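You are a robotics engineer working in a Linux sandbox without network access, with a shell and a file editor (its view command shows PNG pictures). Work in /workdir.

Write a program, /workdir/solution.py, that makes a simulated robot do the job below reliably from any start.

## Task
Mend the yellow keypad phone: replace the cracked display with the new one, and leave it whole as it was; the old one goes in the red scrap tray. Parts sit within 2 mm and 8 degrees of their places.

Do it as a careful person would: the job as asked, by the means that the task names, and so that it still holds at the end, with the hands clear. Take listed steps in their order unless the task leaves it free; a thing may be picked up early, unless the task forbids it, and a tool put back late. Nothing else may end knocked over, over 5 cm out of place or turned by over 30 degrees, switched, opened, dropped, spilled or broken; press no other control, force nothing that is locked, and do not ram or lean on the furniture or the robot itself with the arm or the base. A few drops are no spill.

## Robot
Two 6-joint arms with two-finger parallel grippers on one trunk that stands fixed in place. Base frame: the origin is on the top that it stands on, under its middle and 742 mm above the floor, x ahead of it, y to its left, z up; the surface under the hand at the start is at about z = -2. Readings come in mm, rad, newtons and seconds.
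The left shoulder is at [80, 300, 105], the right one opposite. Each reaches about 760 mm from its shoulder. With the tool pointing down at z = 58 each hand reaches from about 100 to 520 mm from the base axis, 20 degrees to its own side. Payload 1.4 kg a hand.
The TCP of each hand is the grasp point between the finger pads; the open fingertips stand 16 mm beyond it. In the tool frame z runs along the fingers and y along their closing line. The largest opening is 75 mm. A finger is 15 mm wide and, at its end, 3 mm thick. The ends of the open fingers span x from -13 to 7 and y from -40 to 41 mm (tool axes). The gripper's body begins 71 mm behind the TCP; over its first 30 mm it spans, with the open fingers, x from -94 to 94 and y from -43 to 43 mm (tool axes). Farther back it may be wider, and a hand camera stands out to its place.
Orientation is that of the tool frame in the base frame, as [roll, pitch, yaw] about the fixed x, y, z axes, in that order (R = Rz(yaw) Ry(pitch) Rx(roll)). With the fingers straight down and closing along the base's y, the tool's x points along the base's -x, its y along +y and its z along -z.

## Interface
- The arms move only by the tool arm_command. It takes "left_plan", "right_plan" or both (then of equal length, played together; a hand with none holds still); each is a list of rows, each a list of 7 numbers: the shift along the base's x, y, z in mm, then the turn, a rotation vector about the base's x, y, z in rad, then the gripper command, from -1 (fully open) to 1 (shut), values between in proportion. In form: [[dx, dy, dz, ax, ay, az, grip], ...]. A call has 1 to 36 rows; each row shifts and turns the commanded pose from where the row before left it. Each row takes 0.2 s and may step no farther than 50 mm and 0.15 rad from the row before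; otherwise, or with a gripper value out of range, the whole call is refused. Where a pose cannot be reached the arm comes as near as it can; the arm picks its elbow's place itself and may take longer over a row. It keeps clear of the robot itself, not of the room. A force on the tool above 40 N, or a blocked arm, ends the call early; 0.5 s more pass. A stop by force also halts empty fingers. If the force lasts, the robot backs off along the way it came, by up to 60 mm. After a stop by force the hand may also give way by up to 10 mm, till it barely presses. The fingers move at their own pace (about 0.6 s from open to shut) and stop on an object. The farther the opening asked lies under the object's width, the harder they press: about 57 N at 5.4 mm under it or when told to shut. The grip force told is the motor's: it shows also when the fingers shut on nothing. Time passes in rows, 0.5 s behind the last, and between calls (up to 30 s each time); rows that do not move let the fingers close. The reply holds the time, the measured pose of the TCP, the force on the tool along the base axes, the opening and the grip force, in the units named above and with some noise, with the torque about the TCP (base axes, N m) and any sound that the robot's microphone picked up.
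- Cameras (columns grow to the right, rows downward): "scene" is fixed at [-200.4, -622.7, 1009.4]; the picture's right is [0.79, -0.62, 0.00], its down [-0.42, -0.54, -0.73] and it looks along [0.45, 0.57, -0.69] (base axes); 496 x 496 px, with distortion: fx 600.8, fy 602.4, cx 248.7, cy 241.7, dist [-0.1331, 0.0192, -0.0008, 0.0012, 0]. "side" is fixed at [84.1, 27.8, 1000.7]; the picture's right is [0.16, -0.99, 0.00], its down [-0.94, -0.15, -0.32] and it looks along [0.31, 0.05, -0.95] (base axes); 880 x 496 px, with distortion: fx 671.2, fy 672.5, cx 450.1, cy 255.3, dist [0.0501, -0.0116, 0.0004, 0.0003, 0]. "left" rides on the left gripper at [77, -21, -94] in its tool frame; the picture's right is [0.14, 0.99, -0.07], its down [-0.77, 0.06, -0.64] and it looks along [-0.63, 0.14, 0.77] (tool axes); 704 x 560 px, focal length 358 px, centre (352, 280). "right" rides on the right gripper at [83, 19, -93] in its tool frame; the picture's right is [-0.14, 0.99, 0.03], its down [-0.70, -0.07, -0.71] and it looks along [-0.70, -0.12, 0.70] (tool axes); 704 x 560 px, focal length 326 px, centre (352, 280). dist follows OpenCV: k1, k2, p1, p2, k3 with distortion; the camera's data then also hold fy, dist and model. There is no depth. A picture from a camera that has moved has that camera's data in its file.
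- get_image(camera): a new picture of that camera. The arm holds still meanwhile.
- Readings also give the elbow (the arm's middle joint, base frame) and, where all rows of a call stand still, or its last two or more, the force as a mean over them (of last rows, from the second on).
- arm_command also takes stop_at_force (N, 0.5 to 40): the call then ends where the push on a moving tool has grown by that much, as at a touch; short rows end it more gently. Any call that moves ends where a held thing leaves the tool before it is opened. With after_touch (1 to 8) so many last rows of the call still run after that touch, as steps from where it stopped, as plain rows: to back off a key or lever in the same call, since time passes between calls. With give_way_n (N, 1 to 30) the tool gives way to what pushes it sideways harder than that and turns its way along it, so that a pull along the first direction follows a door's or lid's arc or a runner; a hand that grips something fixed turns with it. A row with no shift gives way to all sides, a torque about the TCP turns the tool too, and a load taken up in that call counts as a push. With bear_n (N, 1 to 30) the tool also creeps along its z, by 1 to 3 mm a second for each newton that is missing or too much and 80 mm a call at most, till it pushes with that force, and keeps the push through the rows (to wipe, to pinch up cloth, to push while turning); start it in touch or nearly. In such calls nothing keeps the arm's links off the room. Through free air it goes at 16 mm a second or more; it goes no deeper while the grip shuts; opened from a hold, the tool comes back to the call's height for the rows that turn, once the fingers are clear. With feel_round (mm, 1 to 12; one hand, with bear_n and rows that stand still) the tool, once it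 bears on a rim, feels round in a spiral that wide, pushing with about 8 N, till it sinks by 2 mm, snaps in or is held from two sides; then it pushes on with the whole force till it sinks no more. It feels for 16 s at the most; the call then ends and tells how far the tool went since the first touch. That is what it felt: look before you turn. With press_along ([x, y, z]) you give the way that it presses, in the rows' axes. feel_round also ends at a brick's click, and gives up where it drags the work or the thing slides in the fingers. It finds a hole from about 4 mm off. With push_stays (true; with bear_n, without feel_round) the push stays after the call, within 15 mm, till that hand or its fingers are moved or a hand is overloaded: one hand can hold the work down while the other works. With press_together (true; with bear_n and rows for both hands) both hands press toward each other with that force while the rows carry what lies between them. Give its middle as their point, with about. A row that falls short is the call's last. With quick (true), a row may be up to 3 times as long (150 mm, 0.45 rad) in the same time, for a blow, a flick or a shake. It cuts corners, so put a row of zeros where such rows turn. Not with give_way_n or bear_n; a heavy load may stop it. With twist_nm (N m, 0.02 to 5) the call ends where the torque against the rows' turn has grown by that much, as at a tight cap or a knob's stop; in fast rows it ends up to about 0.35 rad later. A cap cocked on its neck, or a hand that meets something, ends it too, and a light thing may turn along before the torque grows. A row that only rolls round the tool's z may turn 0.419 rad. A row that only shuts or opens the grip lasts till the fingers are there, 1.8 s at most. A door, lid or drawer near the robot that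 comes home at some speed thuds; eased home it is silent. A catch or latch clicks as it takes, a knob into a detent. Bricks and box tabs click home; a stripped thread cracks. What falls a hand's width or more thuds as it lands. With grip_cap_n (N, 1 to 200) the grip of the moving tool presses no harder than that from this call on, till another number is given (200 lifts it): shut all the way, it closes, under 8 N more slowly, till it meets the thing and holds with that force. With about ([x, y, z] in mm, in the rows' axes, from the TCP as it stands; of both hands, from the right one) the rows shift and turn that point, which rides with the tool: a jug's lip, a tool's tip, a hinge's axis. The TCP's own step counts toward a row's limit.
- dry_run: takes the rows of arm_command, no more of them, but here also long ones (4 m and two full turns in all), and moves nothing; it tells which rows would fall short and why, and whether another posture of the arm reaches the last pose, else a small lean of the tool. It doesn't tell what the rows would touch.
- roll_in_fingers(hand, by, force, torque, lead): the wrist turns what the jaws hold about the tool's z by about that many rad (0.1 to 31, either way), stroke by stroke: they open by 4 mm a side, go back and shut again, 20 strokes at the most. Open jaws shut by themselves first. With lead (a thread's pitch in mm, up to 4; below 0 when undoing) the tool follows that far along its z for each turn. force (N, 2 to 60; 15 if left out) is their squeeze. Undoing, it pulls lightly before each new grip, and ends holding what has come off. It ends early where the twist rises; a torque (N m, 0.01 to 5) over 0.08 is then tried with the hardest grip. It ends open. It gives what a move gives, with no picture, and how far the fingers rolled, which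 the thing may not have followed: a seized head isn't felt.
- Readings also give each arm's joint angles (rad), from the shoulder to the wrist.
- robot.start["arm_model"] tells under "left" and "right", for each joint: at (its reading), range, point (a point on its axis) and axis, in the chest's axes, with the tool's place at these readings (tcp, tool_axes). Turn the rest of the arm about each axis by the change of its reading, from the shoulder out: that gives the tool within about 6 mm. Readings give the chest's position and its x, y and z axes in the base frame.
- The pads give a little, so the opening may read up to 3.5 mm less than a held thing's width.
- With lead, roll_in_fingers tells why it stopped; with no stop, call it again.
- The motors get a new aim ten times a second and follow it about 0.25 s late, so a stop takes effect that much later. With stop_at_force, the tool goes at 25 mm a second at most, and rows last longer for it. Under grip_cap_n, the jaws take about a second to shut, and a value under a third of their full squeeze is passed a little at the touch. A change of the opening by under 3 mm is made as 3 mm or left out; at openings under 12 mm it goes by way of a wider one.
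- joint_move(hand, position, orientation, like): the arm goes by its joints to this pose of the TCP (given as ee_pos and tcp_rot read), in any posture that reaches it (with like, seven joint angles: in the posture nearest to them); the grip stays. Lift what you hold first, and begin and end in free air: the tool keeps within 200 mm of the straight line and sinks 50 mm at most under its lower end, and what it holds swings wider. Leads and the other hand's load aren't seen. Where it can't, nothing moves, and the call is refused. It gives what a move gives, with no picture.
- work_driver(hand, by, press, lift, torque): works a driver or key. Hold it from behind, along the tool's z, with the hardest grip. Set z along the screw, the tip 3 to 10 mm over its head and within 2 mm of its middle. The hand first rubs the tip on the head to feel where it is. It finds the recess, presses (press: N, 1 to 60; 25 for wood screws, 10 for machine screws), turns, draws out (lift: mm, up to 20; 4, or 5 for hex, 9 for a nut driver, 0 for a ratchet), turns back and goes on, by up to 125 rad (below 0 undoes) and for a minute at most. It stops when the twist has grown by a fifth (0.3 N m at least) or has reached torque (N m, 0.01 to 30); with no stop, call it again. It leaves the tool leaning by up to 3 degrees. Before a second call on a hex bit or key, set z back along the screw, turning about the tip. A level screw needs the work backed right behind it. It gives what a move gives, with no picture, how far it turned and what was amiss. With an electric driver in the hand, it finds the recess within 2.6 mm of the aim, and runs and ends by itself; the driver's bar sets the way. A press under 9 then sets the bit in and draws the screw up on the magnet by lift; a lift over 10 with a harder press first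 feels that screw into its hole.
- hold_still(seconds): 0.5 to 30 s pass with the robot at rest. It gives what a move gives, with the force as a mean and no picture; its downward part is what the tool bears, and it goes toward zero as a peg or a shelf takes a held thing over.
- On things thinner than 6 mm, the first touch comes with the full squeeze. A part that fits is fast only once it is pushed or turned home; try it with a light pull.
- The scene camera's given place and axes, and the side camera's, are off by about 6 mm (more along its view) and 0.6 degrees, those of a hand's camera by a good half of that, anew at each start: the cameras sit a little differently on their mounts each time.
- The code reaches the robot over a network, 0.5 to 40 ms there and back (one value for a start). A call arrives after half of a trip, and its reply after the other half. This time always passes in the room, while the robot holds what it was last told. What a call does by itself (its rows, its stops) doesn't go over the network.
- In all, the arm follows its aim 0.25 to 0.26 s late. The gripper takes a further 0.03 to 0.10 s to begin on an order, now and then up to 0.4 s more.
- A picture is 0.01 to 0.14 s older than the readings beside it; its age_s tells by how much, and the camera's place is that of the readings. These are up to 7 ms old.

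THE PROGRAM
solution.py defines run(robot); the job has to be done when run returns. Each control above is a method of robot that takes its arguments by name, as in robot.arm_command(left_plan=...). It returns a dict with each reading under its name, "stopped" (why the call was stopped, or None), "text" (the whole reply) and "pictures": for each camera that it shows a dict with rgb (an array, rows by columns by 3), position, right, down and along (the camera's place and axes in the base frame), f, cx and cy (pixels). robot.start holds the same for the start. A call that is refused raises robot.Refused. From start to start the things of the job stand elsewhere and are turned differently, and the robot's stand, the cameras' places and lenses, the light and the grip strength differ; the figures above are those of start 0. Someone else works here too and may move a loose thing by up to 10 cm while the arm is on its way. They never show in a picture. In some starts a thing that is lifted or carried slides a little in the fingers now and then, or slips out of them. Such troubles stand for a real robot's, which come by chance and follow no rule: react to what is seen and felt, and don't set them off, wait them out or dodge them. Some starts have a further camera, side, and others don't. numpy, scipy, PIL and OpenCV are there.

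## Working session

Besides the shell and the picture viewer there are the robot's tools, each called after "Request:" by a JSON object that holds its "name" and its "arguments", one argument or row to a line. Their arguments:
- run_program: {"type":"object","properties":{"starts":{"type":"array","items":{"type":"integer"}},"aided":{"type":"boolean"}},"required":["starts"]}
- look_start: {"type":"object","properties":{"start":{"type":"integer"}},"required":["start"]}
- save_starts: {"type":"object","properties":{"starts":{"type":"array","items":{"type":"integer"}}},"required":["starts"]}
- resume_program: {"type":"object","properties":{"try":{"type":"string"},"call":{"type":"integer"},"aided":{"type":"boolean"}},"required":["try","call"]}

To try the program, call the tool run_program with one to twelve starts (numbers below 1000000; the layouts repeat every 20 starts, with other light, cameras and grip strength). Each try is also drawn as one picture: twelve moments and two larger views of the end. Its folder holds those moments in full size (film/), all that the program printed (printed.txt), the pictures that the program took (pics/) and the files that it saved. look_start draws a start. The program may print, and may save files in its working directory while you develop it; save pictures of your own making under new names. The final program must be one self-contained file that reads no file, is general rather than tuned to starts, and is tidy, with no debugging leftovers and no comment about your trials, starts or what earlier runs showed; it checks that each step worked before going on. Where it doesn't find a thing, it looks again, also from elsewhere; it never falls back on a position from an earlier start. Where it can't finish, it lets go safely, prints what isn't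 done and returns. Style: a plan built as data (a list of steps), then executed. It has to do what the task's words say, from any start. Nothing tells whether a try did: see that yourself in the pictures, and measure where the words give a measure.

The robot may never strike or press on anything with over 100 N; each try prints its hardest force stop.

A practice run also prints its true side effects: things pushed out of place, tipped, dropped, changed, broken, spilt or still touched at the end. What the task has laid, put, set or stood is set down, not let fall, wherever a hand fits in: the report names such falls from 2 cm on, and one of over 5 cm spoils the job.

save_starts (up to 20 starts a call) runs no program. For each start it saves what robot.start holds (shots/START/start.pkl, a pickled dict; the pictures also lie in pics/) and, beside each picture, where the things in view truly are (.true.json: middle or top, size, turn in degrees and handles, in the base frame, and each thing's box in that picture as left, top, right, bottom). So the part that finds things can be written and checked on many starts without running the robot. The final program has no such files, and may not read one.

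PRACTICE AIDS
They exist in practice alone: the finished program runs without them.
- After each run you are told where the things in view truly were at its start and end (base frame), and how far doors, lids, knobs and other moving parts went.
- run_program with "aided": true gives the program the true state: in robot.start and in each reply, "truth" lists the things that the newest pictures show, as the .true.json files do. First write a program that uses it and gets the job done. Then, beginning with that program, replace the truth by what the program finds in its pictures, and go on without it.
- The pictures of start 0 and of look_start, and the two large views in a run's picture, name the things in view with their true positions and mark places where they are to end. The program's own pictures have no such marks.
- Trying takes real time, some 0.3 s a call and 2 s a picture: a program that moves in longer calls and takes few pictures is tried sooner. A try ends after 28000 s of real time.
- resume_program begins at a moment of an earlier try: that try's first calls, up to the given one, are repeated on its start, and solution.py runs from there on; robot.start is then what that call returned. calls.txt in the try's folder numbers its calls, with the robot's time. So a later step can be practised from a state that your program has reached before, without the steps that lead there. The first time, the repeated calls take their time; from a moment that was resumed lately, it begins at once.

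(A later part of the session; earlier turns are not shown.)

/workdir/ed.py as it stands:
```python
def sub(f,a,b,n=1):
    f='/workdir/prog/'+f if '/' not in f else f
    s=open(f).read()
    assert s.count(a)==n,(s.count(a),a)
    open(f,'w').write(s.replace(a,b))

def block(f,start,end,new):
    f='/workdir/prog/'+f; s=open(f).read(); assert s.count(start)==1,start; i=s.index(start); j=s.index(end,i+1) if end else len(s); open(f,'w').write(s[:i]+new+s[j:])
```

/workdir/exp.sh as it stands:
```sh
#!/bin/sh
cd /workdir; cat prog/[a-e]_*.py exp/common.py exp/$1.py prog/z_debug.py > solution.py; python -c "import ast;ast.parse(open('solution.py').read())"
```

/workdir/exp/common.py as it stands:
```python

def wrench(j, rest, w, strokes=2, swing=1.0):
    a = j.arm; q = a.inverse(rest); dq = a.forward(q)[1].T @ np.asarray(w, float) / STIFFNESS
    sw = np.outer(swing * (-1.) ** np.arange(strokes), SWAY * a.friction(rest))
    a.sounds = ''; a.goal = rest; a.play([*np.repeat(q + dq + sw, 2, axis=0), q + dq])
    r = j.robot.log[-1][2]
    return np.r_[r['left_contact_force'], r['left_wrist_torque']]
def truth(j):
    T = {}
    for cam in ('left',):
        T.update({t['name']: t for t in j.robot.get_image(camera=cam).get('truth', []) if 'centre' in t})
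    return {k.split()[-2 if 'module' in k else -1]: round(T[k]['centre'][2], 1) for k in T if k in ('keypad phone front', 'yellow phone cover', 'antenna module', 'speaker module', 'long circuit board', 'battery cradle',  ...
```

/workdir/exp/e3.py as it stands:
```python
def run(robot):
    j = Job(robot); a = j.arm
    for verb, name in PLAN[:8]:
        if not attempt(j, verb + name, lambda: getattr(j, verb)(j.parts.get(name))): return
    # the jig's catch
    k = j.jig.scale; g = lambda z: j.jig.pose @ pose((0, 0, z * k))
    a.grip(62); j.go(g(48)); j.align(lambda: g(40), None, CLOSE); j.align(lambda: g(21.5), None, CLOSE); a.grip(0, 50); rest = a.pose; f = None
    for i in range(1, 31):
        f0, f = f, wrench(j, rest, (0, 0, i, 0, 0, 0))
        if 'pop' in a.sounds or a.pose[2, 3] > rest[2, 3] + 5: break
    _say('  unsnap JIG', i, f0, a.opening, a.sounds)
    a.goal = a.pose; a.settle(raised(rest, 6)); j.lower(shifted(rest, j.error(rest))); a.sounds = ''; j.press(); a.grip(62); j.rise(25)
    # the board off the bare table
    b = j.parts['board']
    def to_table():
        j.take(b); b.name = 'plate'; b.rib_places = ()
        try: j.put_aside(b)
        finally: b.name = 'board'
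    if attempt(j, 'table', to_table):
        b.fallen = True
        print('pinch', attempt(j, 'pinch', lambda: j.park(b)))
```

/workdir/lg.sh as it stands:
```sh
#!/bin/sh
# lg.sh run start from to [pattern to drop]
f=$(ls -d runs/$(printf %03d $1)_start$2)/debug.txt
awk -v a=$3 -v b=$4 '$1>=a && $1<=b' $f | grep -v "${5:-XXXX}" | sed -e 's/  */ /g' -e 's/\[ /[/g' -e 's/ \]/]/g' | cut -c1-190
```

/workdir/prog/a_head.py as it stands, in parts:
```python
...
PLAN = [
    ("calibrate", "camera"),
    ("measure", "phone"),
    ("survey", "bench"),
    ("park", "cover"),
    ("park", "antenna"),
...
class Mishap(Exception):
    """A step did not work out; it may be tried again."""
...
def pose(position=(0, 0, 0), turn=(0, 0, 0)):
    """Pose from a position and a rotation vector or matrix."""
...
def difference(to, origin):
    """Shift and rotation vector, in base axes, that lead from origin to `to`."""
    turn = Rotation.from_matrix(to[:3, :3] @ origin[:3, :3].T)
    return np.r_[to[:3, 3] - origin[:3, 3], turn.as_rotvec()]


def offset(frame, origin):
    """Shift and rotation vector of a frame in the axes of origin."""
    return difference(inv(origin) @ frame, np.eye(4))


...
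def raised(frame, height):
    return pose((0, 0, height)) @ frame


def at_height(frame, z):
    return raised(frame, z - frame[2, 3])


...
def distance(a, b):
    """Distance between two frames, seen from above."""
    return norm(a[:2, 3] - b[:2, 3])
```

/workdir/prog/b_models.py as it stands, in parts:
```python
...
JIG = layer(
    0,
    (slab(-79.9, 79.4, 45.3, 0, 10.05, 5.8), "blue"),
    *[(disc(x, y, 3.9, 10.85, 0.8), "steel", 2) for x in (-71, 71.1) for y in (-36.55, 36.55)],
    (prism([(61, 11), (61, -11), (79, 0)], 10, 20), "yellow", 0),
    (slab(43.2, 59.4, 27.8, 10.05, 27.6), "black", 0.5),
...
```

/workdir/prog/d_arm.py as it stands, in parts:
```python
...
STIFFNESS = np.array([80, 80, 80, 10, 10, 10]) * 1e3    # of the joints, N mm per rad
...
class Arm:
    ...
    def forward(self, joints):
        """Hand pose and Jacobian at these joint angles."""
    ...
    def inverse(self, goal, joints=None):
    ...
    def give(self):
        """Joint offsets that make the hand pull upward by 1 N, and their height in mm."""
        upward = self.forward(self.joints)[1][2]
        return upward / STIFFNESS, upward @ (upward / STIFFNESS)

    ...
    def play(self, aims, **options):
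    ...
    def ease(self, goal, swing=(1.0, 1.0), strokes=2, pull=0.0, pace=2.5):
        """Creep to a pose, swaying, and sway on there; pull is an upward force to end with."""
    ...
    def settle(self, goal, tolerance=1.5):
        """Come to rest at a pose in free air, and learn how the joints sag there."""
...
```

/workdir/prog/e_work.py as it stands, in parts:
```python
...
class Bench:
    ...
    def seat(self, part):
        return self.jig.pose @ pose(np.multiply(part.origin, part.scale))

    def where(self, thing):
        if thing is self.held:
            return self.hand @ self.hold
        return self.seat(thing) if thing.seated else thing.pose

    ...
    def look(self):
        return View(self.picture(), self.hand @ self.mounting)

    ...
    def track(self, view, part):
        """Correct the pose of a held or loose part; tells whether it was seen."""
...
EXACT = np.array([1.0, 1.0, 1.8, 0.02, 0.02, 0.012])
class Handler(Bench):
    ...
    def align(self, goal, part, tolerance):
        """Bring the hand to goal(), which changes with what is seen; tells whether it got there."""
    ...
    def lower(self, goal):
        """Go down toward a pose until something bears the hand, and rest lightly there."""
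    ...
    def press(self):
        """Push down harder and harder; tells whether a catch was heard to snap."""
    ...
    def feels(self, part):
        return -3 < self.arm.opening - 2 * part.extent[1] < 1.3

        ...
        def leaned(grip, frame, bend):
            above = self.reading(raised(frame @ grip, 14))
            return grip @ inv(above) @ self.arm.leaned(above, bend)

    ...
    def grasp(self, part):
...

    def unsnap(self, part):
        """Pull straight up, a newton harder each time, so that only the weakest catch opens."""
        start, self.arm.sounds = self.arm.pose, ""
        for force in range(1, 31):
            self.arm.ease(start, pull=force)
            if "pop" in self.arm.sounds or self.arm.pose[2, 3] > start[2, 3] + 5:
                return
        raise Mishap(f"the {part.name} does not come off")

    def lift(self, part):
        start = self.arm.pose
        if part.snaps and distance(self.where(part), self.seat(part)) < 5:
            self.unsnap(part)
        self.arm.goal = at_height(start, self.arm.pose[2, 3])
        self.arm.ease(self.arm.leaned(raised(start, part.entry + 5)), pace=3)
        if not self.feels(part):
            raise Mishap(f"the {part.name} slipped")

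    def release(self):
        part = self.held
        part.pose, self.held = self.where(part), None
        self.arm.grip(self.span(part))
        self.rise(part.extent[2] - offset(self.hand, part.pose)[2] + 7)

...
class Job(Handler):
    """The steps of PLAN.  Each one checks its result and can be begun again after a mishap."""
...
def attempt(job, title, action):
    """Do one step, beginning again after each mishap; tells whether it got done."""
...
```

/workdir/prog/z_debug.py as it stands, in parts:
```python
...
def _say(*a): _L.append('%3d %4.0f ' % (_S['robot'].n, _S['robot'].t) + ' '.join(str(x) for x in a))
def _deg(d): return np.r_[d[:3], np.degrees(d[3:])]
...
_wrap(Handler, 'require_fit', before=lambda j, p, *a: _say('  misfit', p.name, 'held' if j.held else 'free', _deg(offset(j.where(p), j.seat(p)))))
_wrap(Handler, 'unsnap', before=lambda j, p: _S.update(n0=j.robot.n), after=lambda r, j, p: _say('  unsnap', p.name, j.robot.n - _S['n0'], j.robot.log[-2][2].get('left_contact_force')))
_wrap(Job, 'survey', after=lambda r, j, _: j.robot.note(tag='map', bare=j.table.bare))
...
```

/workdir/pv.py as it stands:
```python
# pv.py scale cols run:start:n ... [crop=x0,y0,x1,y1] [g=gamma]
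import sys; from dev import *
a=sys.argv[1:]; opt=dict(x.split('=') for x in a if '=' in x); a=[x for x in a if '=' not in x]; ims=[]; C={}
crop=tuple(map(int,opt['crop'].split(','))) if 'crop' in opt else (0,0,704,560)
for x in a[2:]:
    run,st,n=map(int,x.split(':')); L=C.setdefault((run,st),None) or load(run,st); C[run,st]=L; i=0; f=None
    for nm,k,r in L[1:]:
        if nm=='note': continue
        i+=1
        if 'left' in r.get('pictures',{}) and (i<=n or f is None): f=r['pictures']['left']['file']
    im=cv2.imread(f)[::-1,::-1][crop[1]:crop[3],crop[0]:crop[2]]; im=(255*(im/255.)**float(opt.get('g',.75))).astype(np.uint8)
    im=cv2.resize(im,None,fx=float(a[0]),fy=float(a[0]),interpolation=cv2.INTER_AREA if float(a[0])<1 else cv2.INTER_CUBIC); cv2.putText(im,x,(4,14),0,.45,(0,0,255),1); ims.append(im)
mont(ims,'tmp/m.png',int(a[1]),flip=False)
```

```bash
cd /workdir && grep -h CYCLE runs/033_*/debug.txt | cut -c16- | sed 's/  */ /g'
```

```text
None 17 [([1.6, 0.3, -17.3], [0.02, 0.0, -0.02])] pop {'front': 0.0, 'cover': 17.0} [ 1. -8. 43. -3. -3. -0.] press 4 snap
None 20 [([2.9, -0.2, -20.6], [0.07, 0.02, 0.01])] pop {'front': 0.0, 'cover': 17.0} [ 2. -10. 54. -5. -4. -0.] press 4 snap
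None 18 [([-1.3, 0.7, -19.3], [-0.04, -0.13, -0.01])] pop {'front': 0.0, 'cover': 17.0} [ 2. -9. 47. -4. -3. -0.] press 4 snap
None 20 [([-0.6, -0.2, -21.9], [-0.02, -0.1, 0.03])] pop {'front': 0.0, 'cover': 17.0} [ 3. -10. 54. -5. -4. -0.] press 5 snap
None 19 [([1.9, 0.0, -22.2], [-0.05, -0.03, -0.02])] pop {'front': 0.0, 'cover': 18.0} [ 1. -9. 51. -5. -4. -0.] press 5 snap
None 20 [([1.2, -1.3, -21.5], [0.02, -0.05, 0.04])] pop {'front': 0.0, 'cover': 16.0} [ 3. -10. 54. -5. -4. -0.] press 4 snap
(4, 1) 24 [([1.2, 0.3, -13.0], [0.05, -0.2, -0.05])] pop {'front': 0.0, 'cover': 17.0} [-14. 0. 18. -1. 3. 0.] press 4 snap
(4, -1) 29 [([-0.2, -1.0, -16.1], [0.03, 0.1, 0.02])] pop {'front': 0.0, 'cover': 17.0} [17. -9. 44. -4. -7. -0.] press 4 snap
(3, 1) 26 [([0.3, -0.3, -13.6], [-0.36, 0.03, -0.04])] pop {'front': 0.0, 'cover': 17.0} [-9. 10. 26. 2. 0. 0.] press 5 snap
(3, -1) 21 [([-1.1, 2.5, -14.1], [0.1, -0.09, 0.0])] pop {'front': 0.0, 'cover': 17.0} [-0. -3. 12. -2. -0. 0.] press 4 snap
(5, 1) 32 [([0.4, 1.1, -22.5], [-0.03, -0.09, -0.88])] pop {'front': 0.0, 'cover': 16.0} [ 2. -11. 51. -5. -3. 6.] press 4 snap
(5, -1) 15 [([0.7, -1.3, -11.4], [0.3, 0.0, 0.2])] pop {'front': 0.0, 'cover': 17.0} [-1. -2. 16. -1. -1. -2.] press 5 snap
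(0, 1) 26 [([-15.8, 0.0, -12.8], [0.13, 0.32, -0.02])] pop, pop {'front': 2.0, 'cover': 19.0} [22. 0. 43. -2. -7. 1.] press 16 /
None 17 [([0.7, 1.4, -16.2], [-0.07, -0.12, 0.04])] pop {'front': 0.0, 'cover': 17.0} [ 1. -16. 26. -6. -1. -0.] press 4 snap
None 20 [([0.3, 1.5, -20.7], [-0.11, -0.13, 0.03])] pop {'front': 0.0, 'cover': 16.0} [ 3. -22. 35. -8. -1. -0.] press 4 snap
None 14 [([0.7, 0.8, -14.2], [0.13, 0.03, 0.02])] pop {'front': 0.0, 'cover': 18.0} [ -1. -10. 20. -4. -1. -0.] press 4 snap
None 21 [([1.4, 0.9, -22.2], [-0.09, -0.07, 0.02])] pop {'front': 0.0, 'cover': 17.0} [ 3. -22. 37. -8. -2. -0.] press 4 snap
None 22 [([1.9, 0.9, -22.6], [-0.04, -0.18, 0.04])] pop {'front': 0.0, 'cover': 17.0} [ 3. -24. 40. -9. -2. -0.] press 4 snap
None 21 [([1.1, 2.6, -22.4], [-0.05, -0.16, 0.07])] pop {'front': 0.0, 'cover': 17.0} [ 4. -22. 38. -8. -2. -0.] press 4 snap
(4, 1) 28 [([2.6, 1.6, -17.6], [-0.07, -0.23, -0.06])] pop {'front': 0.0, 'cover': 17.0} [-3. -3. 14. -2. 1. 0.] press 4 snap
(4, -1) 30 [([0.0, 2.3, -15.3], [-0.08, 0.07, 0.08])] pop {'front': 0.0, 'cover': 17.0} [ 23. -19. 29. -5. -6. -1.] press 4 snap
(3, 1) 33 [([2.2, -1.6, -20.4], [-0.18, 0.05, -0.16])] pop {'front': 0.0, 'cover': 17.0} [ 0. -3. 27. -2. -1. 0.] press 4 snap
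(3, -1) 26 [([-1.0, 2.5, -16.3], [0.13, -0.11, 0.03])] pop {'front': 0.0, 'cover': 16.0} [ 1. -4. 12. -2. -1. 0.] press 4 snap
(5, 1) 15 [([0.5, 2.5, -10.3], [-0.36, -0.04, -0.27])] pop, pop {'front': 2.0, 'cover': 17.0} [ 0. -2. 8. -1. 0. 2.] press 9 snap/snap
(5, -1) 16 [([-1.3, 1.5, -11.4], [0.08, -0.07, 0.22])] pop {'front': 0.0, 'cover': 18.0} [-1. -1. 7. -1. -1. -2.] press 4 snap
(0, 1) 29 [([-15.6, 1.2, -14.2], [0.13, 0.18, -0.01])] pop, pop {'front': -25.0, 'cover': 17.0} [122. -48. 74. -13. -28. 3.] press 16 /
None 18 [([-0.3, 1.3, -18.3], [-0.01, -0.12, 0.02])] pop {'front': 0.0, 'cover': 18.0} [-0. -8. 23. -3. -1. -0.] press 5 snap
None 20 [([0.3, -0.2, -22.0], [-0.02, -0.1, 0.0])] pop {'front': 0.0, 'cover': 18.0} [ 2. -9. 27. -3. -1. -0.] press 4 snap
None 21 [([1.3, -0.1, -22.1], [0.1, -0.14, 0.01])] pop {'front': 0.0, 'cover': 18.0} [ -1. -10. 28. -3. -1. -0.] press 4 snap
None 19 [([-0.7, 1.3, -21.0], [0.01, -0.12, 0.02])] pop {'front': 0.0, 'cover': 17.0} [ 1. -9. 25. -3. -1. -0.] press 4 snap
None 20 [([0.0, 0.3, -22.6], [0.0, -0.12, -0.02])] pop {'front': 0.0, 'cover': 19.0} [ 2. -9. 27. -3. -1. -0.] press 4 snap
None 19 [([2.2, 0.7, -21.1], [-0.04, 0.04, 0.07])] pop {'front': 0.0, 'cover': 18.0} [ 3. -8. 24. -3. -2. -0.] press 4 snap
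(4, 1) 32 [([2.0, 0.5, -21.7], [0.01, -0.19, -0.06])] pop {'front': 0.0, 'cover': 18.0} [-26. -5. 26. -2. 6. -0.] press 4 snap
(4, -1) 32 [([-2.8, 0.9, -21.0], [-0.1, -0.06, 0.03])] pop, pop {'front': 0.0, 'cover': 18.0} [21. -9. 29. -3. -6. -0.] press 13 snap/
(3, 1) 33 [([-2.6, -1.1, -23.0], [-0.17, -0.07, -0.03])] pop {'front': 0.0, 'cover': 17.0} [-4. 2. 24. 0. -0. 0.] press 4 snap
(3, -1) 26 [([-0.1, 2.8, -12.6], [0.29, -0.12, 0.04])] pop {'front': 0.0, 'cover': 18.0} [-0. -3. 11. -2. -0. 0.] press 4 snap
(5, 1) 29 [([-2.0, 2.4, -19.1], [-0.14, -0.04, -0.8])] pop {'front': 0.0, 'cover': 17.0} [ 2. -9. 18. -2. -0. 5.] press 5 snap
(5, -1) 15 [([0.0, -0.5, -9.9], [0.23, 0.12, 0.1])] pop {'front': 0.0, 'cover': 18.0} [ 0. -1. 8. -1. -0. -2.] press 5 snap
(0, 1) 32 [([-18.3, 1.5, -21.4], [-0.03, 0.17, 0.07])] pop, pop, pop {'front': 1.0, 'cover': 18.0} [11. -4. 24. -2. -4. 0.] press 13 snap, popsnap/
(0, -1) 30 [([15.0, 0.8, -9.6], [-0.05, -0.11, 0.0])] pop {'front': 0.0, 'cover': 13.0} [-16. -3. 25. -2. 2. -1.] press 8 
```

```bash
cd /workdir && python - <<'E'
from ed import *
block('e_work.py','    def unsnap(self, part):','    def release(self):','''    def unsnap(self, part):
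        """Pull straight up, a little harder each time, so that only the weakest catch opens."""
        start, joints, self.arm.sounds = self.arm.pose, self.arm.inverse(self.arm.pose), ""
        per_newton = self.arm.give()[0]
        for force in np.arange(4.5, 37, 1.5):
            self.arm.play([joints + force * per_newton] * 2)
            if "pop" in self.arm.sounds or self.arm.pose[2, 3] > start[2, 3] + 5:
                return
        raise Mishap(f"the {part.name} does not come off")

    def lift(self, part):
        start = self.arm.pose
        if part.snaps and distance(self.where(part), self.seat(part)) < 5:
            self.unsnap(part)
        self.arm.goal = self.arm.pose
        height = max(start[2, 3] + part.entry + 5, self.arm.pose[2, 3] - 10)
        self.arm.ease(self.arm.leaned(at_height(start, height)), pace=3)
        if not self.feels(part):
            raise Mishap(f"the {part.name} slipped")

''')
sub('/workdir/exp/e3.py','''    for i in range(1, 31):
        f0, f = f, wrench(j, rest, (0, 0, i, 0, 0, 0))
        if 'pop' in a.sounds or a.pose[2, 3] > rest[2, 3] + 5: break
    _say('  unsnap JIG', i, f0, a.opening, a.sounds)
''','''    try: j.unsnap(j.jig)
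    except Mishap: print('jig holds')
''')
sub('z_debug.py',"j.robot.log[-2][2].get('left_contact_force')))","j.robot.log[-2][2].get('left_contact_force'), j.robot.log[-2][2].get('left_wrist_torque'), j.arm.sounds))")
E
./exp.sh e3
```

```text
(no output)
```

Request:
{"name": "run_program", "arguments": {
  "starts": [1,4,9,12],
  "aided": true
}}

```text
start 1: the program ran to its end; ended at 327 s after 174 calls; force stops 0; side effects: none; picture: runs/034_start1/film.png
truly, at the start (base frame, mm): new display middle [338.0, -2.0, 11.0], turned -84.0 degrees; keypad phone front middle [314.0, 113.0, 26.0], turned -95.0 degrees; yellow phone cover middle [314.0, 113.0, 30.0], turned -95.0 degrees; red scrap tray top [433.0, 250.0, 2.0], turned -82.0 degrees; phone earpiece middle [387.0, -313.0, 11.0], turned -95.0 degrees; front camera middle [391.0, -266.0, 11.0], turned -95.0 degrees; red scrap tray middle [433.0, 250.0, 8.0], turned -82.0 degrees; rear camera middle [382.0, -359.0, 11.0], turned -95.0 degrees; headphone jack middle [395.0, -222.0, 11.0], turned -95.0 degrees; large shield middle [335.0, -265.0, 10.0], turned -95.0 degrees; small main board middle [328.0, -336.0, 10.0], turned -95.0 degrees; small shield middle [340.0, -215.0, 10.0], turned -95.0 degrees; blue parts mat middle [282.0, -280.0, 3.0], turned -95.0 degrees; memory card reader middle [279.0, -211.0, 11.0], turned -95.0 degrees; leaflet middle [547.0, -491.0, 130.0], turned -95.0 degrees; leaflet middle [603.0, 137.0, 130.0], turned -95.0 degrees
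truly, at the end (base frame, mm): new display middle [338.0, -2.0, 11.0], turned -84.0 degrees; long circuit board middle [234.0, 119.0, 22.0], turned -95.0 degrees; blue phone battery middle [230.0, 120.0, 26.0], turned -95.0 degrees; keypad phone front middle [235.0, 119.0, 21.0], turned -95.0 degrees; speaker module middle [268.0, 116.0, 40.0], turned -95.0 degrees; antenna module middle [195.0, 123.0, 12.0], turned -95.0 degrees; battery cradle middle [231.0, 120.0, 24.0], turned -95.0 degrees; yellow phone cover middle [312.0, 226.0, 5.0], turned -95.0 degrees; red scrap tray top [433.0, 250.0, 2.0], turned -82.0 degrees; phone earpiece middle [387.0, -313.0, 11.0], turned -95.0 degrees; front camera middle [391.0, -266.0, 11.0], turned -95.0 degrees; rear camera middle [382.0, -359.0, 11.0], turned -95.0 degrees; headphone jack middle [395.0, -222.0, 11.0], turned -95.0 degrees; large shield middle [335.0, -265.0, 10.0], turned -95.0 degrees; small main board middle [328.0, -336.0, 10.0], turned -95.0 degrees; small shield middle [340.0, -215.0, 10.0], turned -95.0 degrees
parkspeaker: the jig was not recognised
parkspeaker: the jig was not recognised
parkspeaker: the jig was not recognised
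parkspeaker: the jig was not recognised
parkspeaker: the jig was not recognised
parkspeaker: the jig was not recognised
parkspeaker: the jig was not recognised

start 4: the program ran to its end; ended at 570 s after 281 calls; force stops 0; side effects: kp board is still touched; picture: runs/034_start4/film.png
truly, at the start (base frame, mm): new display middle [439.0, 1.0, 6.0], turned -102.0 degrees; keypad phone front middle [339.0, 134.0, 21.0], turned -93.0 degrees; yellow phone cover middle [339.0, 134.0, 25.0], turned -93.0 degrees; red scrap tray top [410.0, 295.0, -4.0], turned -95.0 degrees; red scrap tray middle [410.0, 295.0, 3.0], turned -95.0 degrees; small main board middle [379.0, -316.0, 4.0], turned -93.0 degrees; phone earpiece middle [439.0, -289.0, 4.0], turned -93.0 degrees; large shield middle [382.0, -242.0, 4.0], turned -93.0 degrees; rear camera middle [437.0, -338.0, 5.0], turned -93.0 degrees; front camera middle [441.0, -240.0, 4.0], turned -93.0 degrees; blue parts mat middle [327.0, -261.0, -3.0], turned -93.0 degrees; sim reader middle [318.0, -237.0, 4.0], turned -93.0 degrees; small shield middle [384.0, -189.0, 4.0], turned -93.0 degrees; headphone jack middle [443.0, -194.0, 4.0], turned -93.0 degrees; memory card reader middle [320.0, -188.0, 4.0], turned -93.0 degrees; small phone frame middle [261.0, -313.0, 4.0], turned -93.0 degrees
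truly, at the end (base frame, mm): new display middle [439.0, 1.0, 6.0], turned -102.0 degrees; key mat middle [315.0, 135.0, 20.0], turned -93.0 degrees; long circuit board middle [251.0, 40.0, 41.0], turned -102.0 degrees; blue phone battery middle [294.0, 322.0, -4.0], turned -93.0 degrees; keypad phone front middle [339.0, 134.0, 21.0], turned -93.0 degrees; speaker module middle [190.0, 142.0, -5.0], turned -93.0 degrees; antenna module middle [229.0, 141.0, -5.0], turned -92.0 degrees; battery cradle middle [294.0, 322.0, -6.0], turned -93.0 degrees; yellow phone cover middle [207.0, 230.0, -1.0], turned -101.0 degrees; cracked display middle [360.0, 133.0, 20.0], turned -93.0 degrees; red scrap tray top [410.0, 295.0, -4.0], turned -95.0 degrees; grey parts mat middle [337.0, -10.0, -2.0], turned -102.0 degrees; small main board middle [379.0, -316.0, 4.0], turned -93.0 degrees; phone earpiece middle [439.0, -289.0, 4.0], turned -93.0 degrees; large shield middle [382.0, -242.0, 4.0], turned -93.0 degrees; rear camera middle [437.0, -338.0, 5.0], turned -93.0 degrees
table: there is no room for the plate
table: there is no room for the plate
table: there is no room for the plate
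table: there is no room for the plate
table: there is no room for the plate
table: there is no room for the plate
table: there is no room for the plate

start 9: the program ran to its end; ended at 498 s after 269 calls; force stops 0; side effects: kp board is still touched; picture: runs/034_start9/film.png
truly, at the start (base frame, mm): new display middle [341.0, 113.0, 10.0], turned -79.0 degrees; yellow phone cover middle [227.0, 232.0, 31.0], turned -76.0 degrees; red scrap tray top [275.0, 414.0, 1.0], turned -74.0 degrees; leaflet middle [503.0, 254.0, 123.0], turned -78.0 degrees; small main board middle [393.0, -188.0, 10.0], turned -76.0 degrees; rear camera middle [451.0, -193.0, 11.0], turned -76.0 degrees; small phone frame middle [285.0, -218.0, 10.0], turned -76.0 degrees; phone earpiece middle [439.0, -146.0, 10.0], turned -76.0 degrees; blue parts mat middle [330.0, -149.0, 3.0], turned -76.0 degrees; large shield middle [374.0, -116.0, 10.0], turned -76.0 degrees; sim reader middle [315.0, -129.0, 10.0], turned -76.0 degrees; front camera middle [427.0, -98.0, 10.0], turned -76.0 degrees; vibration motor middle [266.0, -142.0, 10.0], turned -76.0 degrees; grey parts mat middle [254.0, 66.0, 3.0], turned -79.0 degrees; leaflet middle [649.0, -288.0, 123.0], turned -75.0 degrees; red scrap tray middle [275.0, 414.0, 8.0], turned -74.0 degrees
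truly, at the end (base frame, mm): new display middle [341.0, 113.0, 10.0], turned -79.0 degrees; key mat middle [204.0, 226.0, 26.0], turned -76.0 degrees; long circuit board middle [238.0, 96.0, 40.0], turned -78.0 degrees; blue phone battery middle [334.0, 51.0, 12.0], turned -79.0 degrees; keypad phone front middle [227.0, 232.0, 27.0], turned -76.0 degrees; speaker module middle [142.0, 79.0, 11.0], turned -79.0 degrees; antenna module middle [134.0, 160.0, 1.0], turned -76.0 degrees; battery cradle middle [334.0, 51.0, 10.0], turned -79.0 degrees; yellow phone cover middle [232.0, 30.0, 12.0], turned -79.0 degrees; cracked display middle [249.0, 237.0, 26.0], turned -76.0 degrees; red scrap tray top [275.0, 414.0, 1.0], turned -74.0 degrees; grey parts mat middle [254.0, 66.0, 3.0], turned -79.0 degrees; small main board middle [393.0, -188.0, 10.0], turned -76.0 degrees; rear camera middle [451.0, -193.0, 11.0], turned -76.0 degrees; small phone frame middle [285.0, -218.0, 10.0], turned -76.0 degrees; phone earpiece middle [439.0, -146.0, 10.0], turned -76.0 degrees
table: there is no room for the plate
table: there is no room for the plate
table: there is no room for the plate
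table: there is no room for the plate
table: there is no room for the plate
table: there is no room for the plate
table: there is no room for the plate

start 12: the program ran to its end; ended at 695 s after 354 calls; force stops 0; side effects: none; picture: runs/034_start12/film.png
truly, at the start (base frame, mm): new display middle [448.0, -46.0, 3.0], turned -90.0 degrees; keypad phone front middle [381.0, 110.0, 19.0], turned -95.0 degrees; yellow phone cover middle [381.0, 110.0, 23.0], turned -95.0 degrees; red scrap tray top [489.0, 235.0, -5.0], turned -100.0 degrees; large shield middle [413.0, -268.0, 3.0], turned -95.0 degrees; small main board middle [408.0, -340.0, 3.0], turned -95.0 degrees; sim reader middle [345.0, -260.0, 3.0], turned -95.0 degrees; blue parts mat middle [354.0, -284.0, -4.0], turned -95.0 degrees; phone earpiece middle [473.0, -316.0, 3.0], turned -95.0 degrees; small shield middle [418.0, -217.0, 3.0], turned -95.0 degrees; front camera middle [477.0, -269.0, 3.0], turned -95.0 degrees; memory card reader middle [349.0, -213.0, 3.0], turned -95.0 degrees; rear camera middle [469.0, -363.0, 4.0], turned -95.0 degrees; headphone jack middle [481.0, -224.0, 4.0], turned -95.0 degrees; red scrap tray middle [489.0, 235.0, 1.0], turned -100.0 degrees; vibration motor middle [287.0, -256.0, 3.0], turned -95.0 degrees
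truly, at the end (base frame, mm): new display middle [448.0, -46.0, 3.0], turned -90.0 degrees; key mat middle [358.0, 112.0, 18.0], turned -95.0 degrees; long circuit board middle [253.0, -45.0, 2.0], turned -92.0 degrees; blue phone battery middle [248.0, 192.0, -5.0], turned -95.0 degrees; keypad phone front middle [381.0, 110.0, 19.0], turned -95.0 degrees; speaker module middle [270.0, 54.0, -6.0], turned -95.0 degrees; antenna module middle [272.0, 121.0, -6.0], turned -95.0 degrees; battery cradle middle [248.0, 192.0, -7.0], turned -95.0 degrees; yellow phone cover middle [358.0, 209.0, -2.0], turned -95.0 degrees; cracked display middle [401.0, 109.0, 18.0], turned -95.0 degrees; red scrap tray top [489.0, 235.0, -5.0], turned -100.0 degrees; grey parts mat middle [350.0, -76.0, -4.0], turned -90.0 degrees; large shield middle [413.0, -268.0, 3.0], turned -95.0 degrees; small main board middle [408.0, -340.0, 3.0], turned -95.0 degrees; sim reader middle [345.0, -260.0, 3.0], turned -95.0 degrees; blue parts mat middle [354.0, -284.0, -4.0], turned -95.0 degrees
pinch: the arm stopped (stopped in row 4 (left hand): the held thing left the tool; the commanded pose is now the measured one)
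pinch: the arm stopped (stopped in row 4 (left hand): the held thing left the tool; the commanded pose is now the measured one)
pinch: the arm stopped (stopped in row 4 (left hand): the held thing left the tool; the commanded pose is now the measured one)
pinch True
```

```bash
cd /workdir && grep "unsnap" runs/034_*/debug.txt | cut -c10- | sed 's/  */ /g'
```

```text
start1/debug.txt: 62 100 unsnap cover 10 [-0.6, 1.1, -11.9] [0.01, -0.1, -0.02] pop
start1/debug.txt:101 165 unsnap antenna 16 [1.9, -0.2, -20.4] [0.03, 0.07, 0.03] pop
start12/debug.txt: 68 109 unsnap cover 16 [2.4, -0.1, -18.7] [-0.03, 0.01, 0.03] pop
start12/debug.txt:104 174 unsnap antenna 13 [2.1, -0.9, -14.8] [0.02, 0.09, -0.01] pop
start12/debug.txt:144 241 unsnap speaker 16 [1.4, 0.8, -19.1] [-0.06, -0.03, -0.01] pop
start12/debug.txt:175 302 unsnap cradle 9 [0.2, 0.7, -10.1] [-0.05, -0.16, 0.12] pop
start12/debug.txt:241 431 unsnap phone 17 [2.1, 0.8, -21.0] [0.05, -0.1, -0.02] 
start4/debug.txt: 63 100 unsnap cover 12 [-1.5, 0.3, -14.7] [0.06, -0.13, 0.01] pop
start4/debug.txt:102 170 unsnap antenna 15 [-0.3, 0.9, -18.3] [-0.15, -0.04, 0.02] pop
start4/debug.txt:136 230 unsnap speaker 11 [0.3, -0.6, -14.2] [0.02, -0.06, 0.02] pop
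start4/debug.txt:172 296 unsnap cradle 14 [0.0, -0.6, -15.0] [-0.03, -0.15, 0.18] pop
start4/debug.txt:237 426 unsnap phone 17 [2.2, 0.9, -21.1] [-0.17, 0.03, 0.1] pop
start9/debug.txt: 64 100 unsnap cover 11 [0.2, -0.1, -13.1] [0.16, -0.08, 0.0] pop
start9/debug.txt: 97 160 unsnap antenna 11 [-1.3, 3.0, -14.6] [-0.15, -0.07, 0.02] pop
start9/debug.txt:131 220 unsnap speaker 9 [-0.7, 0.7, -11.2] [-0.09, -0.08, 0.06] pop
start9/debug.txt:165 282 unsnap cradle 11 [-1.0, 0.3, -13.2] [0.03, -0.14, -0.1] pop
start9/debug.txt:227 395 unsnap phone 20 [0.8, 2.6, -23.6] [-0.21, -0.19, 0.05] pop
```

```bash
cd /workdir && cat > exp/e4.py <<'E'
def run(robot):
    j = Job(robot); a = j.arm
    for verb, name in PLAN[:4]:
        if not attempt(j, verb + name, lambda: getattr(j, verb)(j.parts.get(name))): return
    I = np.diag([1.5, 1.5, 1.5, 1000, 1000, 1000])
    for name, styles in (('antenna', [(4, .7), (4, -.7), (3, .7), (3, -.7), (4, 1.2), (4, -1.2), (5, .6), (5, -.6), (4, .7), (4, -.7)]), ('speaker', [(4, .7), (4, -.7), (3, .7), (3, -.7), (4, 1.2), (4, -1.2)])):
      c = j.parts[name]
      for style in styles:
        j.grasp(c); T0 = truth(j); rest = a.pose; a.sounds = ''; a.goal = rest; F = []; q = a.inverse(rest); J = a.forward(q)[1]; h0 = j.hold
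        for i in range(3, 26):
            a.play([q + J.T @ (I[2] * i + I[style[0]] * style[1]) / STIFFNESS] * 2); r = j.robot.log[-1][2]
            F.append((r['left_contact_force'], r['left_wrist_torque'], np.round(_deg(difference(a.pose, rest)), 1)))
            if 'pop' in a.sounds or a.pose[2, 3] > rest[2, 3] + 5: break
        s = a.sounds; jump = _deg(difference(a.pose, rest)); a.goal = a.pose; a.settle(raised(rest, 14)); T = truth(j)
        up = {k: T[k] - T0[k] for k in T if k in T0 and k in ('front', name)}
        try:
            j.track(j.look(), c); slid = np.round(_deg(offset(j.hold, h0)), 1)
            if up.get('front', 0) < 5: j.align(lambda: raised(j.seat(c) @ inv(j.hold), 6), c, EXACT)
            j.lower(j.seat(c) @ inv(j.hold)); a.sounds = ''; n = j.robot.n; j.press(); s2 = a.sounds
            if s.count('pop') > 1: a.sounds = ''; j.press(); s2 += '/' + a.sounds
            _say('CYCLE', name[:3], style, i, *(F[-2] if len(F) > 1 else ()), s, up.get('front'), 'jump', np.round(jump[:3]), 'slid', slid[[0, 2, 4]], 'press', j.robot.n - n, s2)
            j.release(); c.seated = True
        except Mishap as e: print(e); return
        if 'snap' not in s2: return
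E
./exp.sh e4
```

```text
(no output)
```

Request:
{"name": "run_program", "arguments": {
  "starts": [1,9],
  "aided": true
}}

```text
start 1: the program ran to its end; ended at 390 s after 231 calls; force stops 0; side effects: none; picture: runs/035_start1/film.png
truly, at the start (base frame, mm): new display middle [338.0, -2.0, 11.0], turned -84.0 degrees; keypad phone front middle [314.0, 113.0, 26.0], turned -95.0 degrees; yellow phone cover middle [314.0, 113.0, 30.0], turned -95.0 degrees; red scrap tray top [433.0, 250.0, 2.0], turned -82.0 degrees; phone earpiece middle [387.0, -313.0, 11.0], turned -95.0 degrees; front camera middle [391.0, -266.0, 11.0], turned -95.0 degrees; red scrap tray middle [433.0, 250.0, 8.0], turned -82.0 degrees; rear camera middle [382.0, -359.0, 11.0], turned -95.0 degrees; headphone jack middle [395.0, -222.0, 11.0], turned -95.0 degrees; large shield middle [335.0, -265.0, 10.0], turned -95.0 degrees; small main board middle [328.0, -336.0, 10.0], turned -95.0 degrees; small shield middle [340.0, -215.0, 10.0], turned -95.0 degrees; blue parts mat middle [282.0, -280.0, 3.0], turned -95.0 degrees; memory card reader middle [279.0, -211.0, 11.0], turned -95.0 degrees; leaflet middle [547.0, -491.0, 130.0], turned -95.0 degrees; leaflet middle [603.0, 137.0, 130.0], turned -95.0 degrees
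truly, at the end (base frame, mm): new display middle [338.0, -2.0, 11.0], turned -84.0 degrees; long circuit board middle [314.0, 113.0, 29.0], turned -95.0 degrees; blue phone battery middle [311.0, 113.0, 33.0], turned -95.0 degrees; keypad phone front middle [314.0, 113.0, 27.0], turned -95.0 degrees; speaker module middle [352.0, 109.0, 33.0], turned -95.0 degrees; antenna module middle [273.0, 117.0, 33.0], turned -95.0 degrees; battery cradle middle [311.0, 113.0, 31.0], turned -95.0 degrees; yellow phone cover middle [313.0, 226.0, 5.0], turned -95.0 degrees; red scrap tray top [433.0, 250.0, 2.0], turned -82.0 degrees; phone earpiece middle [387.0, -313.0, 11.0], turned -95.0 degrees; front camera middle [391.0, -266.0, 11.0], turned -95.0 degrees; rear camera middle [382.0, -359.0, 11.0], turned -95.0 degrees; headphone jack middle [395.0, -222.0, 11.0], turned -95.0 degrees; large shield middle [335.0, -265.0, 10.0], turned -95.0 degrees; small main board middle [328.0, -336.0, 10.0], turned -95.0 degrees; small shield middle [340.0, -215.0, 10.0], turned -95.0 degrees

start 9: the program ran to its end; ended at 513 s after 312 calls; force stops 0; side effects: none; picture: runs/035_start9/film.png
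truly, at the start (base frame, mm): new display middle [341.0, 113.0, 10.0], turned -79.0 degrees; yellow phone cover middle [227.0, 232.0, 31.0], turned -76.0 degrees; red scrap tray top [275.0, 414.0, 1.0], turned -74.0 degrees; leaflet middle [503.0, 254.0, 123.0], turned -78.0 degrees; small main board middle [393.0, -188.0, 10.0], turned -76.0 degrees; rear camera middle [451.0, -193.0, 11.0], turned -76.0 degrees; small phone frame middle [285.0, -218.0, 10.0], turned -76.0 degrees; phone earpiece middle [439.0, -146.0, 10.0], turned -76.0 degrees; blue parts mat middle [330.0, -149.0, 3.0], turned -76.0 degrees; large shield middle [374.0, -116.0, 10.0], turned -76.0 degrees; sim reader middle [315.0, -129.0, 10.0], turned -76.0 degrees; front camera middle [427.0, -98.0, 10.0], turned -76.0 degrees; vibration motor middle [266.0, -142.0, 10.0], turned -76.0 degrees; grey parts mat middle [254.0, 66.0, 3.0], turned -79.0 degrees; leaflet middle [649.0, -288.0, 123.0], turned -75.0 degrees; red scrap tray middle [275.0, 414.0, 8.0], turned -74.0 degrees
truly, at the end (base frame, mm): new display middle [341.0, 113.0, 10.0], turned -79.0 degrees; long circuit board middle [228.0, 232.0, 30.0], turned -75.0 degrees; blue phone battery middle [224.0, 232.0, 35.0], turned -75.0 degrees; keypad phone front middle [228.0, 232.0, 28.0], turned -75.0 degrees; speaker module middle [267.0, 242.0, 34.0], turned -75.0 degrees; antenna module middle [185.0, 221.0, 34.0], turned -76.0 degrees; battery cradle middle [225.0, 231.0, 33.0], turned -75.0 degrees; yellow phone cover middle [233.0, 31.0, 12.0], turned -79.0 degrees; red scrap tray top [275.0, 414.0, 1.0], turned -74.0 degrees; small main board middle [393.0, -188.0, 10.0], turned -76.0 degrees; rear camera middle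 [451.0, -193.0, 11.0], turned -76.0 degrees; small phone frame middle [285.0, -218.0, 10.0], turned -76.0 degrees; grey parts mat middle [254.0, 66.0, 3.0], turned -79.0 degrees; phone earpiece middle [439.0, -146.0, 10.0], turned -76.0 degrees; blue parts mat middle [330.0, -149.0, 3.0], turned -76.0 degrees; large shield middle [374.0, -116.0, 10.0], turned -76.0 degrees
```

```bash
cd /workdir && grep -h CYCLE runs/035_*/debug.txt | cut -c16- | sed 's/  */ /g'; ./lg.sh 34 1 98 106; ./lg.sh 34 12 262 354 'settle\|travel' | cut -c1-150
```

```text
ant (4, 0.7) 17 [2.3, -0.6, -18.4] [0.08, -0.16, 0.02] [-2.1 0.5 1.5 -0.1 0.5 0. ] pop 0.0 jump [-23. -1. 34.] slid [-0.2 0.2 0.1] press 5 snap
ant (4, -0.7) 13 [1.7, 0.1, -13.3] [-0.08, 0.14, 0.0] [-0.5 -0.2 1. -0.1 0. 0. ] pop 0.0 jump [ 4. -4. 12.] slid [-0.2 0.3 -0.7] press 5 snap
ant (3, 0.7) 16 [2.0, -1.3, -18.3] [-0.06, 0.2, -0.02] [-1.4 1.1 1.6 0.2 0.1 -0. ] pop 0.0 jump [-15. 11. 29.] slid [-0.2 0.1 0.4] press 5 snap
ant (3, -0.7) 16 [1.9, 2.4, -17.5] [0.14, 0.12, 0.06] [-1.5 -0.4 1.8 -0.5 0.5 0. ] pop 13.0 jump [ -1. -17. 33.] slid [-0.2 0.3 -0.2] press 8 
ant (4, 0.7) 14 [0.8, 0.5, -14.0] [-0.04, -0.15, 0.0] [-2. 0.1 1.2 -0.2 0.5 -0.1] pop 0.0 jump [-19. -4. 15.] slid [-0.3 0.2 0.6] press 3 snap
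ant (4, -0.7) 17 [-2.4, 0.3, -17.3] [-0.1, -0.09, 0.03] [ 0.3 -0.8 1.5 -0.2 -0. 0. ] pop 0.0 jump [ 16. -10. 21.] slid [-0.3 0.1 0.2] press 4 snap
ant (3, 0.7) 16 [0.1, -0.9, -16.9] [-0.07, -0.05, -0.1] [-1.1 0.2 1. 0. 0.2 -0.1] pop 0.0 jump [-4. 1. 16.] slid [-0.2 0.2 -0.1] press 3 snap
ant (3, -0.7) 19 [0.7, 3.6, -18.7] [0.0, -0.1, 0.07] [-1. -0.9 1.7 -0.3 0.2 -0.1] pop 0.0 jump [ 3. -26. 27.] slid [-0.2 0.2 0.4] press 4 snap
ant (4, 1.2) 17 [4.2, 1.6, -18.3] [-0.05, -0.17, -0.09] [-2.9 -0.6 1.2 -0.2 0.7 -0.2] pop 0.0 jump [-33. -5. 22.] slid [-0.2 0.2 -0.3] press 4 snap
ant (4, -1.2) 19 [-2.2, 0.7, -20.7] [-0.11, -0.03, 0.03] [ 1.6 -0.7 1.1 -0.3 -0.4 0.1] pop 13.0 jump [ 25. -13. 26.] slid [-0.3 0.3 0. ] press 8 
101 165 HEARD pop None [-0.7, -0.4, -1.9]
101 165 unsnap antenna 16 [1.9, -0.2, -20.4] [0.03, 0.07, 0.03] pop
103 168 see [0.62, 0.62, 0.99] hold [1.09 0.15 2.6 -0.01 -0.01 0.01] seat [-1.69 0.44 24.32 -0.07 0.14 0.15]
103 168 place table [-110. 0.]
104 172 travel [188. 126. 46.] 2 [-2.75 -0.5 -0.23 -0.25 0.36 -0.25]
105 172 set_down
106 174 travel [203. 125. 46.] 2 [-2.52 -0.11 0.02 -0.2 0.29 0.26]
262 490 grip 51.5 51.4
262 490 approach board
270 510 see [0.98] hand-part [-0.74 0.65 10.62 -0.21 -0.05 -0.02]
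273 518 see [0.97] hand-part [-2.1 0.95 8.5 0.02 -0.04 -0.16]
279 537 see [0.96] hand-part [-1.86 -0.74 -1.35 -0.1 0.07 -0.13]
280 538 grip 0 38.9
281 538 see [0.93, 0.93] hand-part [-1.8 0.1 -1.45 0.01 0.07 -0.08]
281 538 lift board
283 542 see [0.99] hold [-1.99 0.05 -1.22 0.15 0.53 -0.08]
283 542 place table [-20. 180.]
286 554 set_down
292 574 lowered [1.31 0.07 -0.41 -0.15 -0.48 0.14]
292 574 release
293 575 grip 51.5 51.8
295 578 see [0.94] hand-part [-3.57 -2.38 7.41 -0.43 0.24 0.02]
295 578 == park board
295 578 grasp board
296 578 grip 51.5 51.8
296 578 approach board
302 590 see [0.95] hand-part [-2.59 1.12 10.09 -0.03 0.01 0.25]
304 596 grip 0 38.6
305 596 see [0.9, 0.9] hand-part [0.22 0.06 -0.32 -0.02 -0.33 0.26]
305 596 lift board
306 598 HEARD None stopped in row 4 (left hand): the held thing left the tool; the commanded pose is now the measured one [0.4, 0.4, -0.2]
306 598 !! MISHAP the arm stopped (stopped in row 4 (left hand): the held thing left the tool; the commanded pose is now the measured one) 
306 598 recover
308 603 == park board
308 603 grasp board
309 605 grip 51.5 51.6
309 605 approach board
314 612 see [0.98] hand-part [-3.51 0.67 11.27 0.08 0.32 -0.19]
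316 618 grip 0 38.9
317 618 see [0.91, 0.92] hand-part [-0.61 0.08 -0.39 0.07 -0.08 0.06]
317 618 lift board
318 621 HEARD None stopped in row 4 (left hand): the held thing left the tool; the commanded pose is now the measured one [-0.4, 0.8, -0.1]
318 621 !! MISHAP the arm stopped (stopped in row 4 (left hand): the held thing left the tool; the commanded pose is now the measured one) 
318 621 recover
320 626 == park board
320 626 grasp board
321 627 grip 51.5 51.4
321 627 approach board
326 635 see [0.96] hand-part [-3.11 0.25 10.06 0.1 0.15 -0.21]
328 641 grip 0 38.9
329 641 see [0.9, 0.89] hand-part [-1.16 0.07 -0.35 -0.04 -0.21 -0.05]
329 641 lift board
330 643 HEARD None stopped in row 4 (left hand): the held thing left the tool; the commanded pose is now the measured one [-0.4, 0.2, 0.2]
330 643 !! MISHAP the arm stopped (stopped in row 4 (left hand): the held thing left the tool; the commanded pose is now the measured one) 
330 643 recover
332 648 == park board
332 648 grasp board
333 649 grip 51.5 51.8
333 649 approach board
338 657 see [0.96] hand-part [-2.47 0.29 11.33 0.19 -0.08 -0.09]
340 663 grip 0 38.6
341 663 see [0.91, 0.91] hand-part [-1.12 0.09 -0.46 0.1 -0.37 0.06]
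341 663 lift board
343 667 see [0.68, 0.68] hold [-1.21 0.07 -0.34 0.1 -0.29 0.07]
343 667 place rib [-120. -170.]
346 674 ribs [(0.57, 246.0, -58.0, -2)]
346 674 set_down
351 691 lowered [-0.48 -0.83 1.7 -0.09 0.06 0.02]
351 691 release
352 692 grip 51.5 51.6
354 695 see [0.96] hand-part [-0.44 -1.29 9.21 -0.57 -0.52 0.23]
```

```bash
cd /workdir && ./lg.sh 34 4 146 240 'settle\|travel' | cut -c1-160; python pv.py 0.8 2 34:4:156 34:4:195 34:4:224 34:1:103 crop=60,120,660,560
```

```text
146 261 grip 52.7 52.1
148 264 see [1.0] hand-part [0.51 -0.52 12.42 -0.48 -0.24 -0.14]
148 264 == park cradle
148 264 grasp cradle
149 265 grip 53.0 52.1
154 276 see [0.89] hand-part [21.34 0.16 13.18 0.02 0.15 -0.03]
156 281 see [0.87] hand-part [21.22 -0.42 1.45 0.01 -0.08 0.1]
157 283 grip 0 39.9
158 283 see [0.87] hand-part [21.28 -0.03 1.46 0.12 -0.12 0.12]
158 283 lift cradle
172 296 HEARD pop None [1.4, -0.4, -1.0]
172 296 unsnap cradle 14 [0.0, -0.6, -15.0] [-0.03, -0.15, 0.18] pop
174 300 see [0.91, 0.9] hold [21.47 -0.11 1.56 0.15 -0.8 0.09] seat [0.53 0.45 30.02 -0.21 0.66 0.05]
174 300 place table [-50. 190.]
176 311 set_down
182 331 lowered [-1.69 -0.6 -1.65 0.19 0.07 0.04]
182 331 release
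183 332 grip 53.0 53.1
185 335 see [0.93, 0.94] hand-part [21. -0.67 13.24 0.06 -0.87 -0.08]
185 335 == park board
185 335 grasp board
186 336 grip 53.0 53.1
191 347 see [0.91] hand-part [-2.73 -0.71 9.46 -0.01 -0.15 -0.3]
193 352 see [0.91] hand-part [-1.86 0.4 -0.93 -0.02 0.08 0.01]
197 362 see [0.92] hand-part [-1.73 -0.67 -1.65 0.03 -0.17 0.24]
198 364 grip 0 40.3
199 364 see [0.91] hand-part [-1.7 -0.1 -1.6 -0.24 -0.2 0.24]
199 364 lift board
201 368 see [0.99, 0.95] hold [-1.61 0.04 -1.77 -0.12 -0.23 0.22] seat [0.4 0.6 11.66 0.04 0.19 -0.04]
201 368 place rib [-87. -97.]
203 370 ribs [(0.59, 245.0, 38.0, -11)]
203 370 set_down
208 387 lowered [-0.18 -0.24 2.38 0.06 0.12 -0.12]
208 387 release
209 388 grip 53.0 53.5
211 391 see [0.91, 0.92] hand-part [-0.62 -0.38 9.86 -0.57 -0.02 0.14]
212 392 grip 62 62.4
217 403 see [0.98] hand [-1.55 -0.61 41.07 -0.07 -0.05 -0.09] bias [0.13 0.52 0.69 0.84 0.66 0.47]
219 409 see [0.97] hand [-0.13 0.06 21.02 0.18 0.19 -0.08] bias [-0.04 0.15 0.83 0.86 0.55 0.36]
220 410 grip 0 46.2
237 426 HEARD pop None [-0.1, 0.9, -1.4]
237 426 unsnap phone 17 [2.2, 0.9, -21.1] [-0.17, 0.03, 0.1] pop
```

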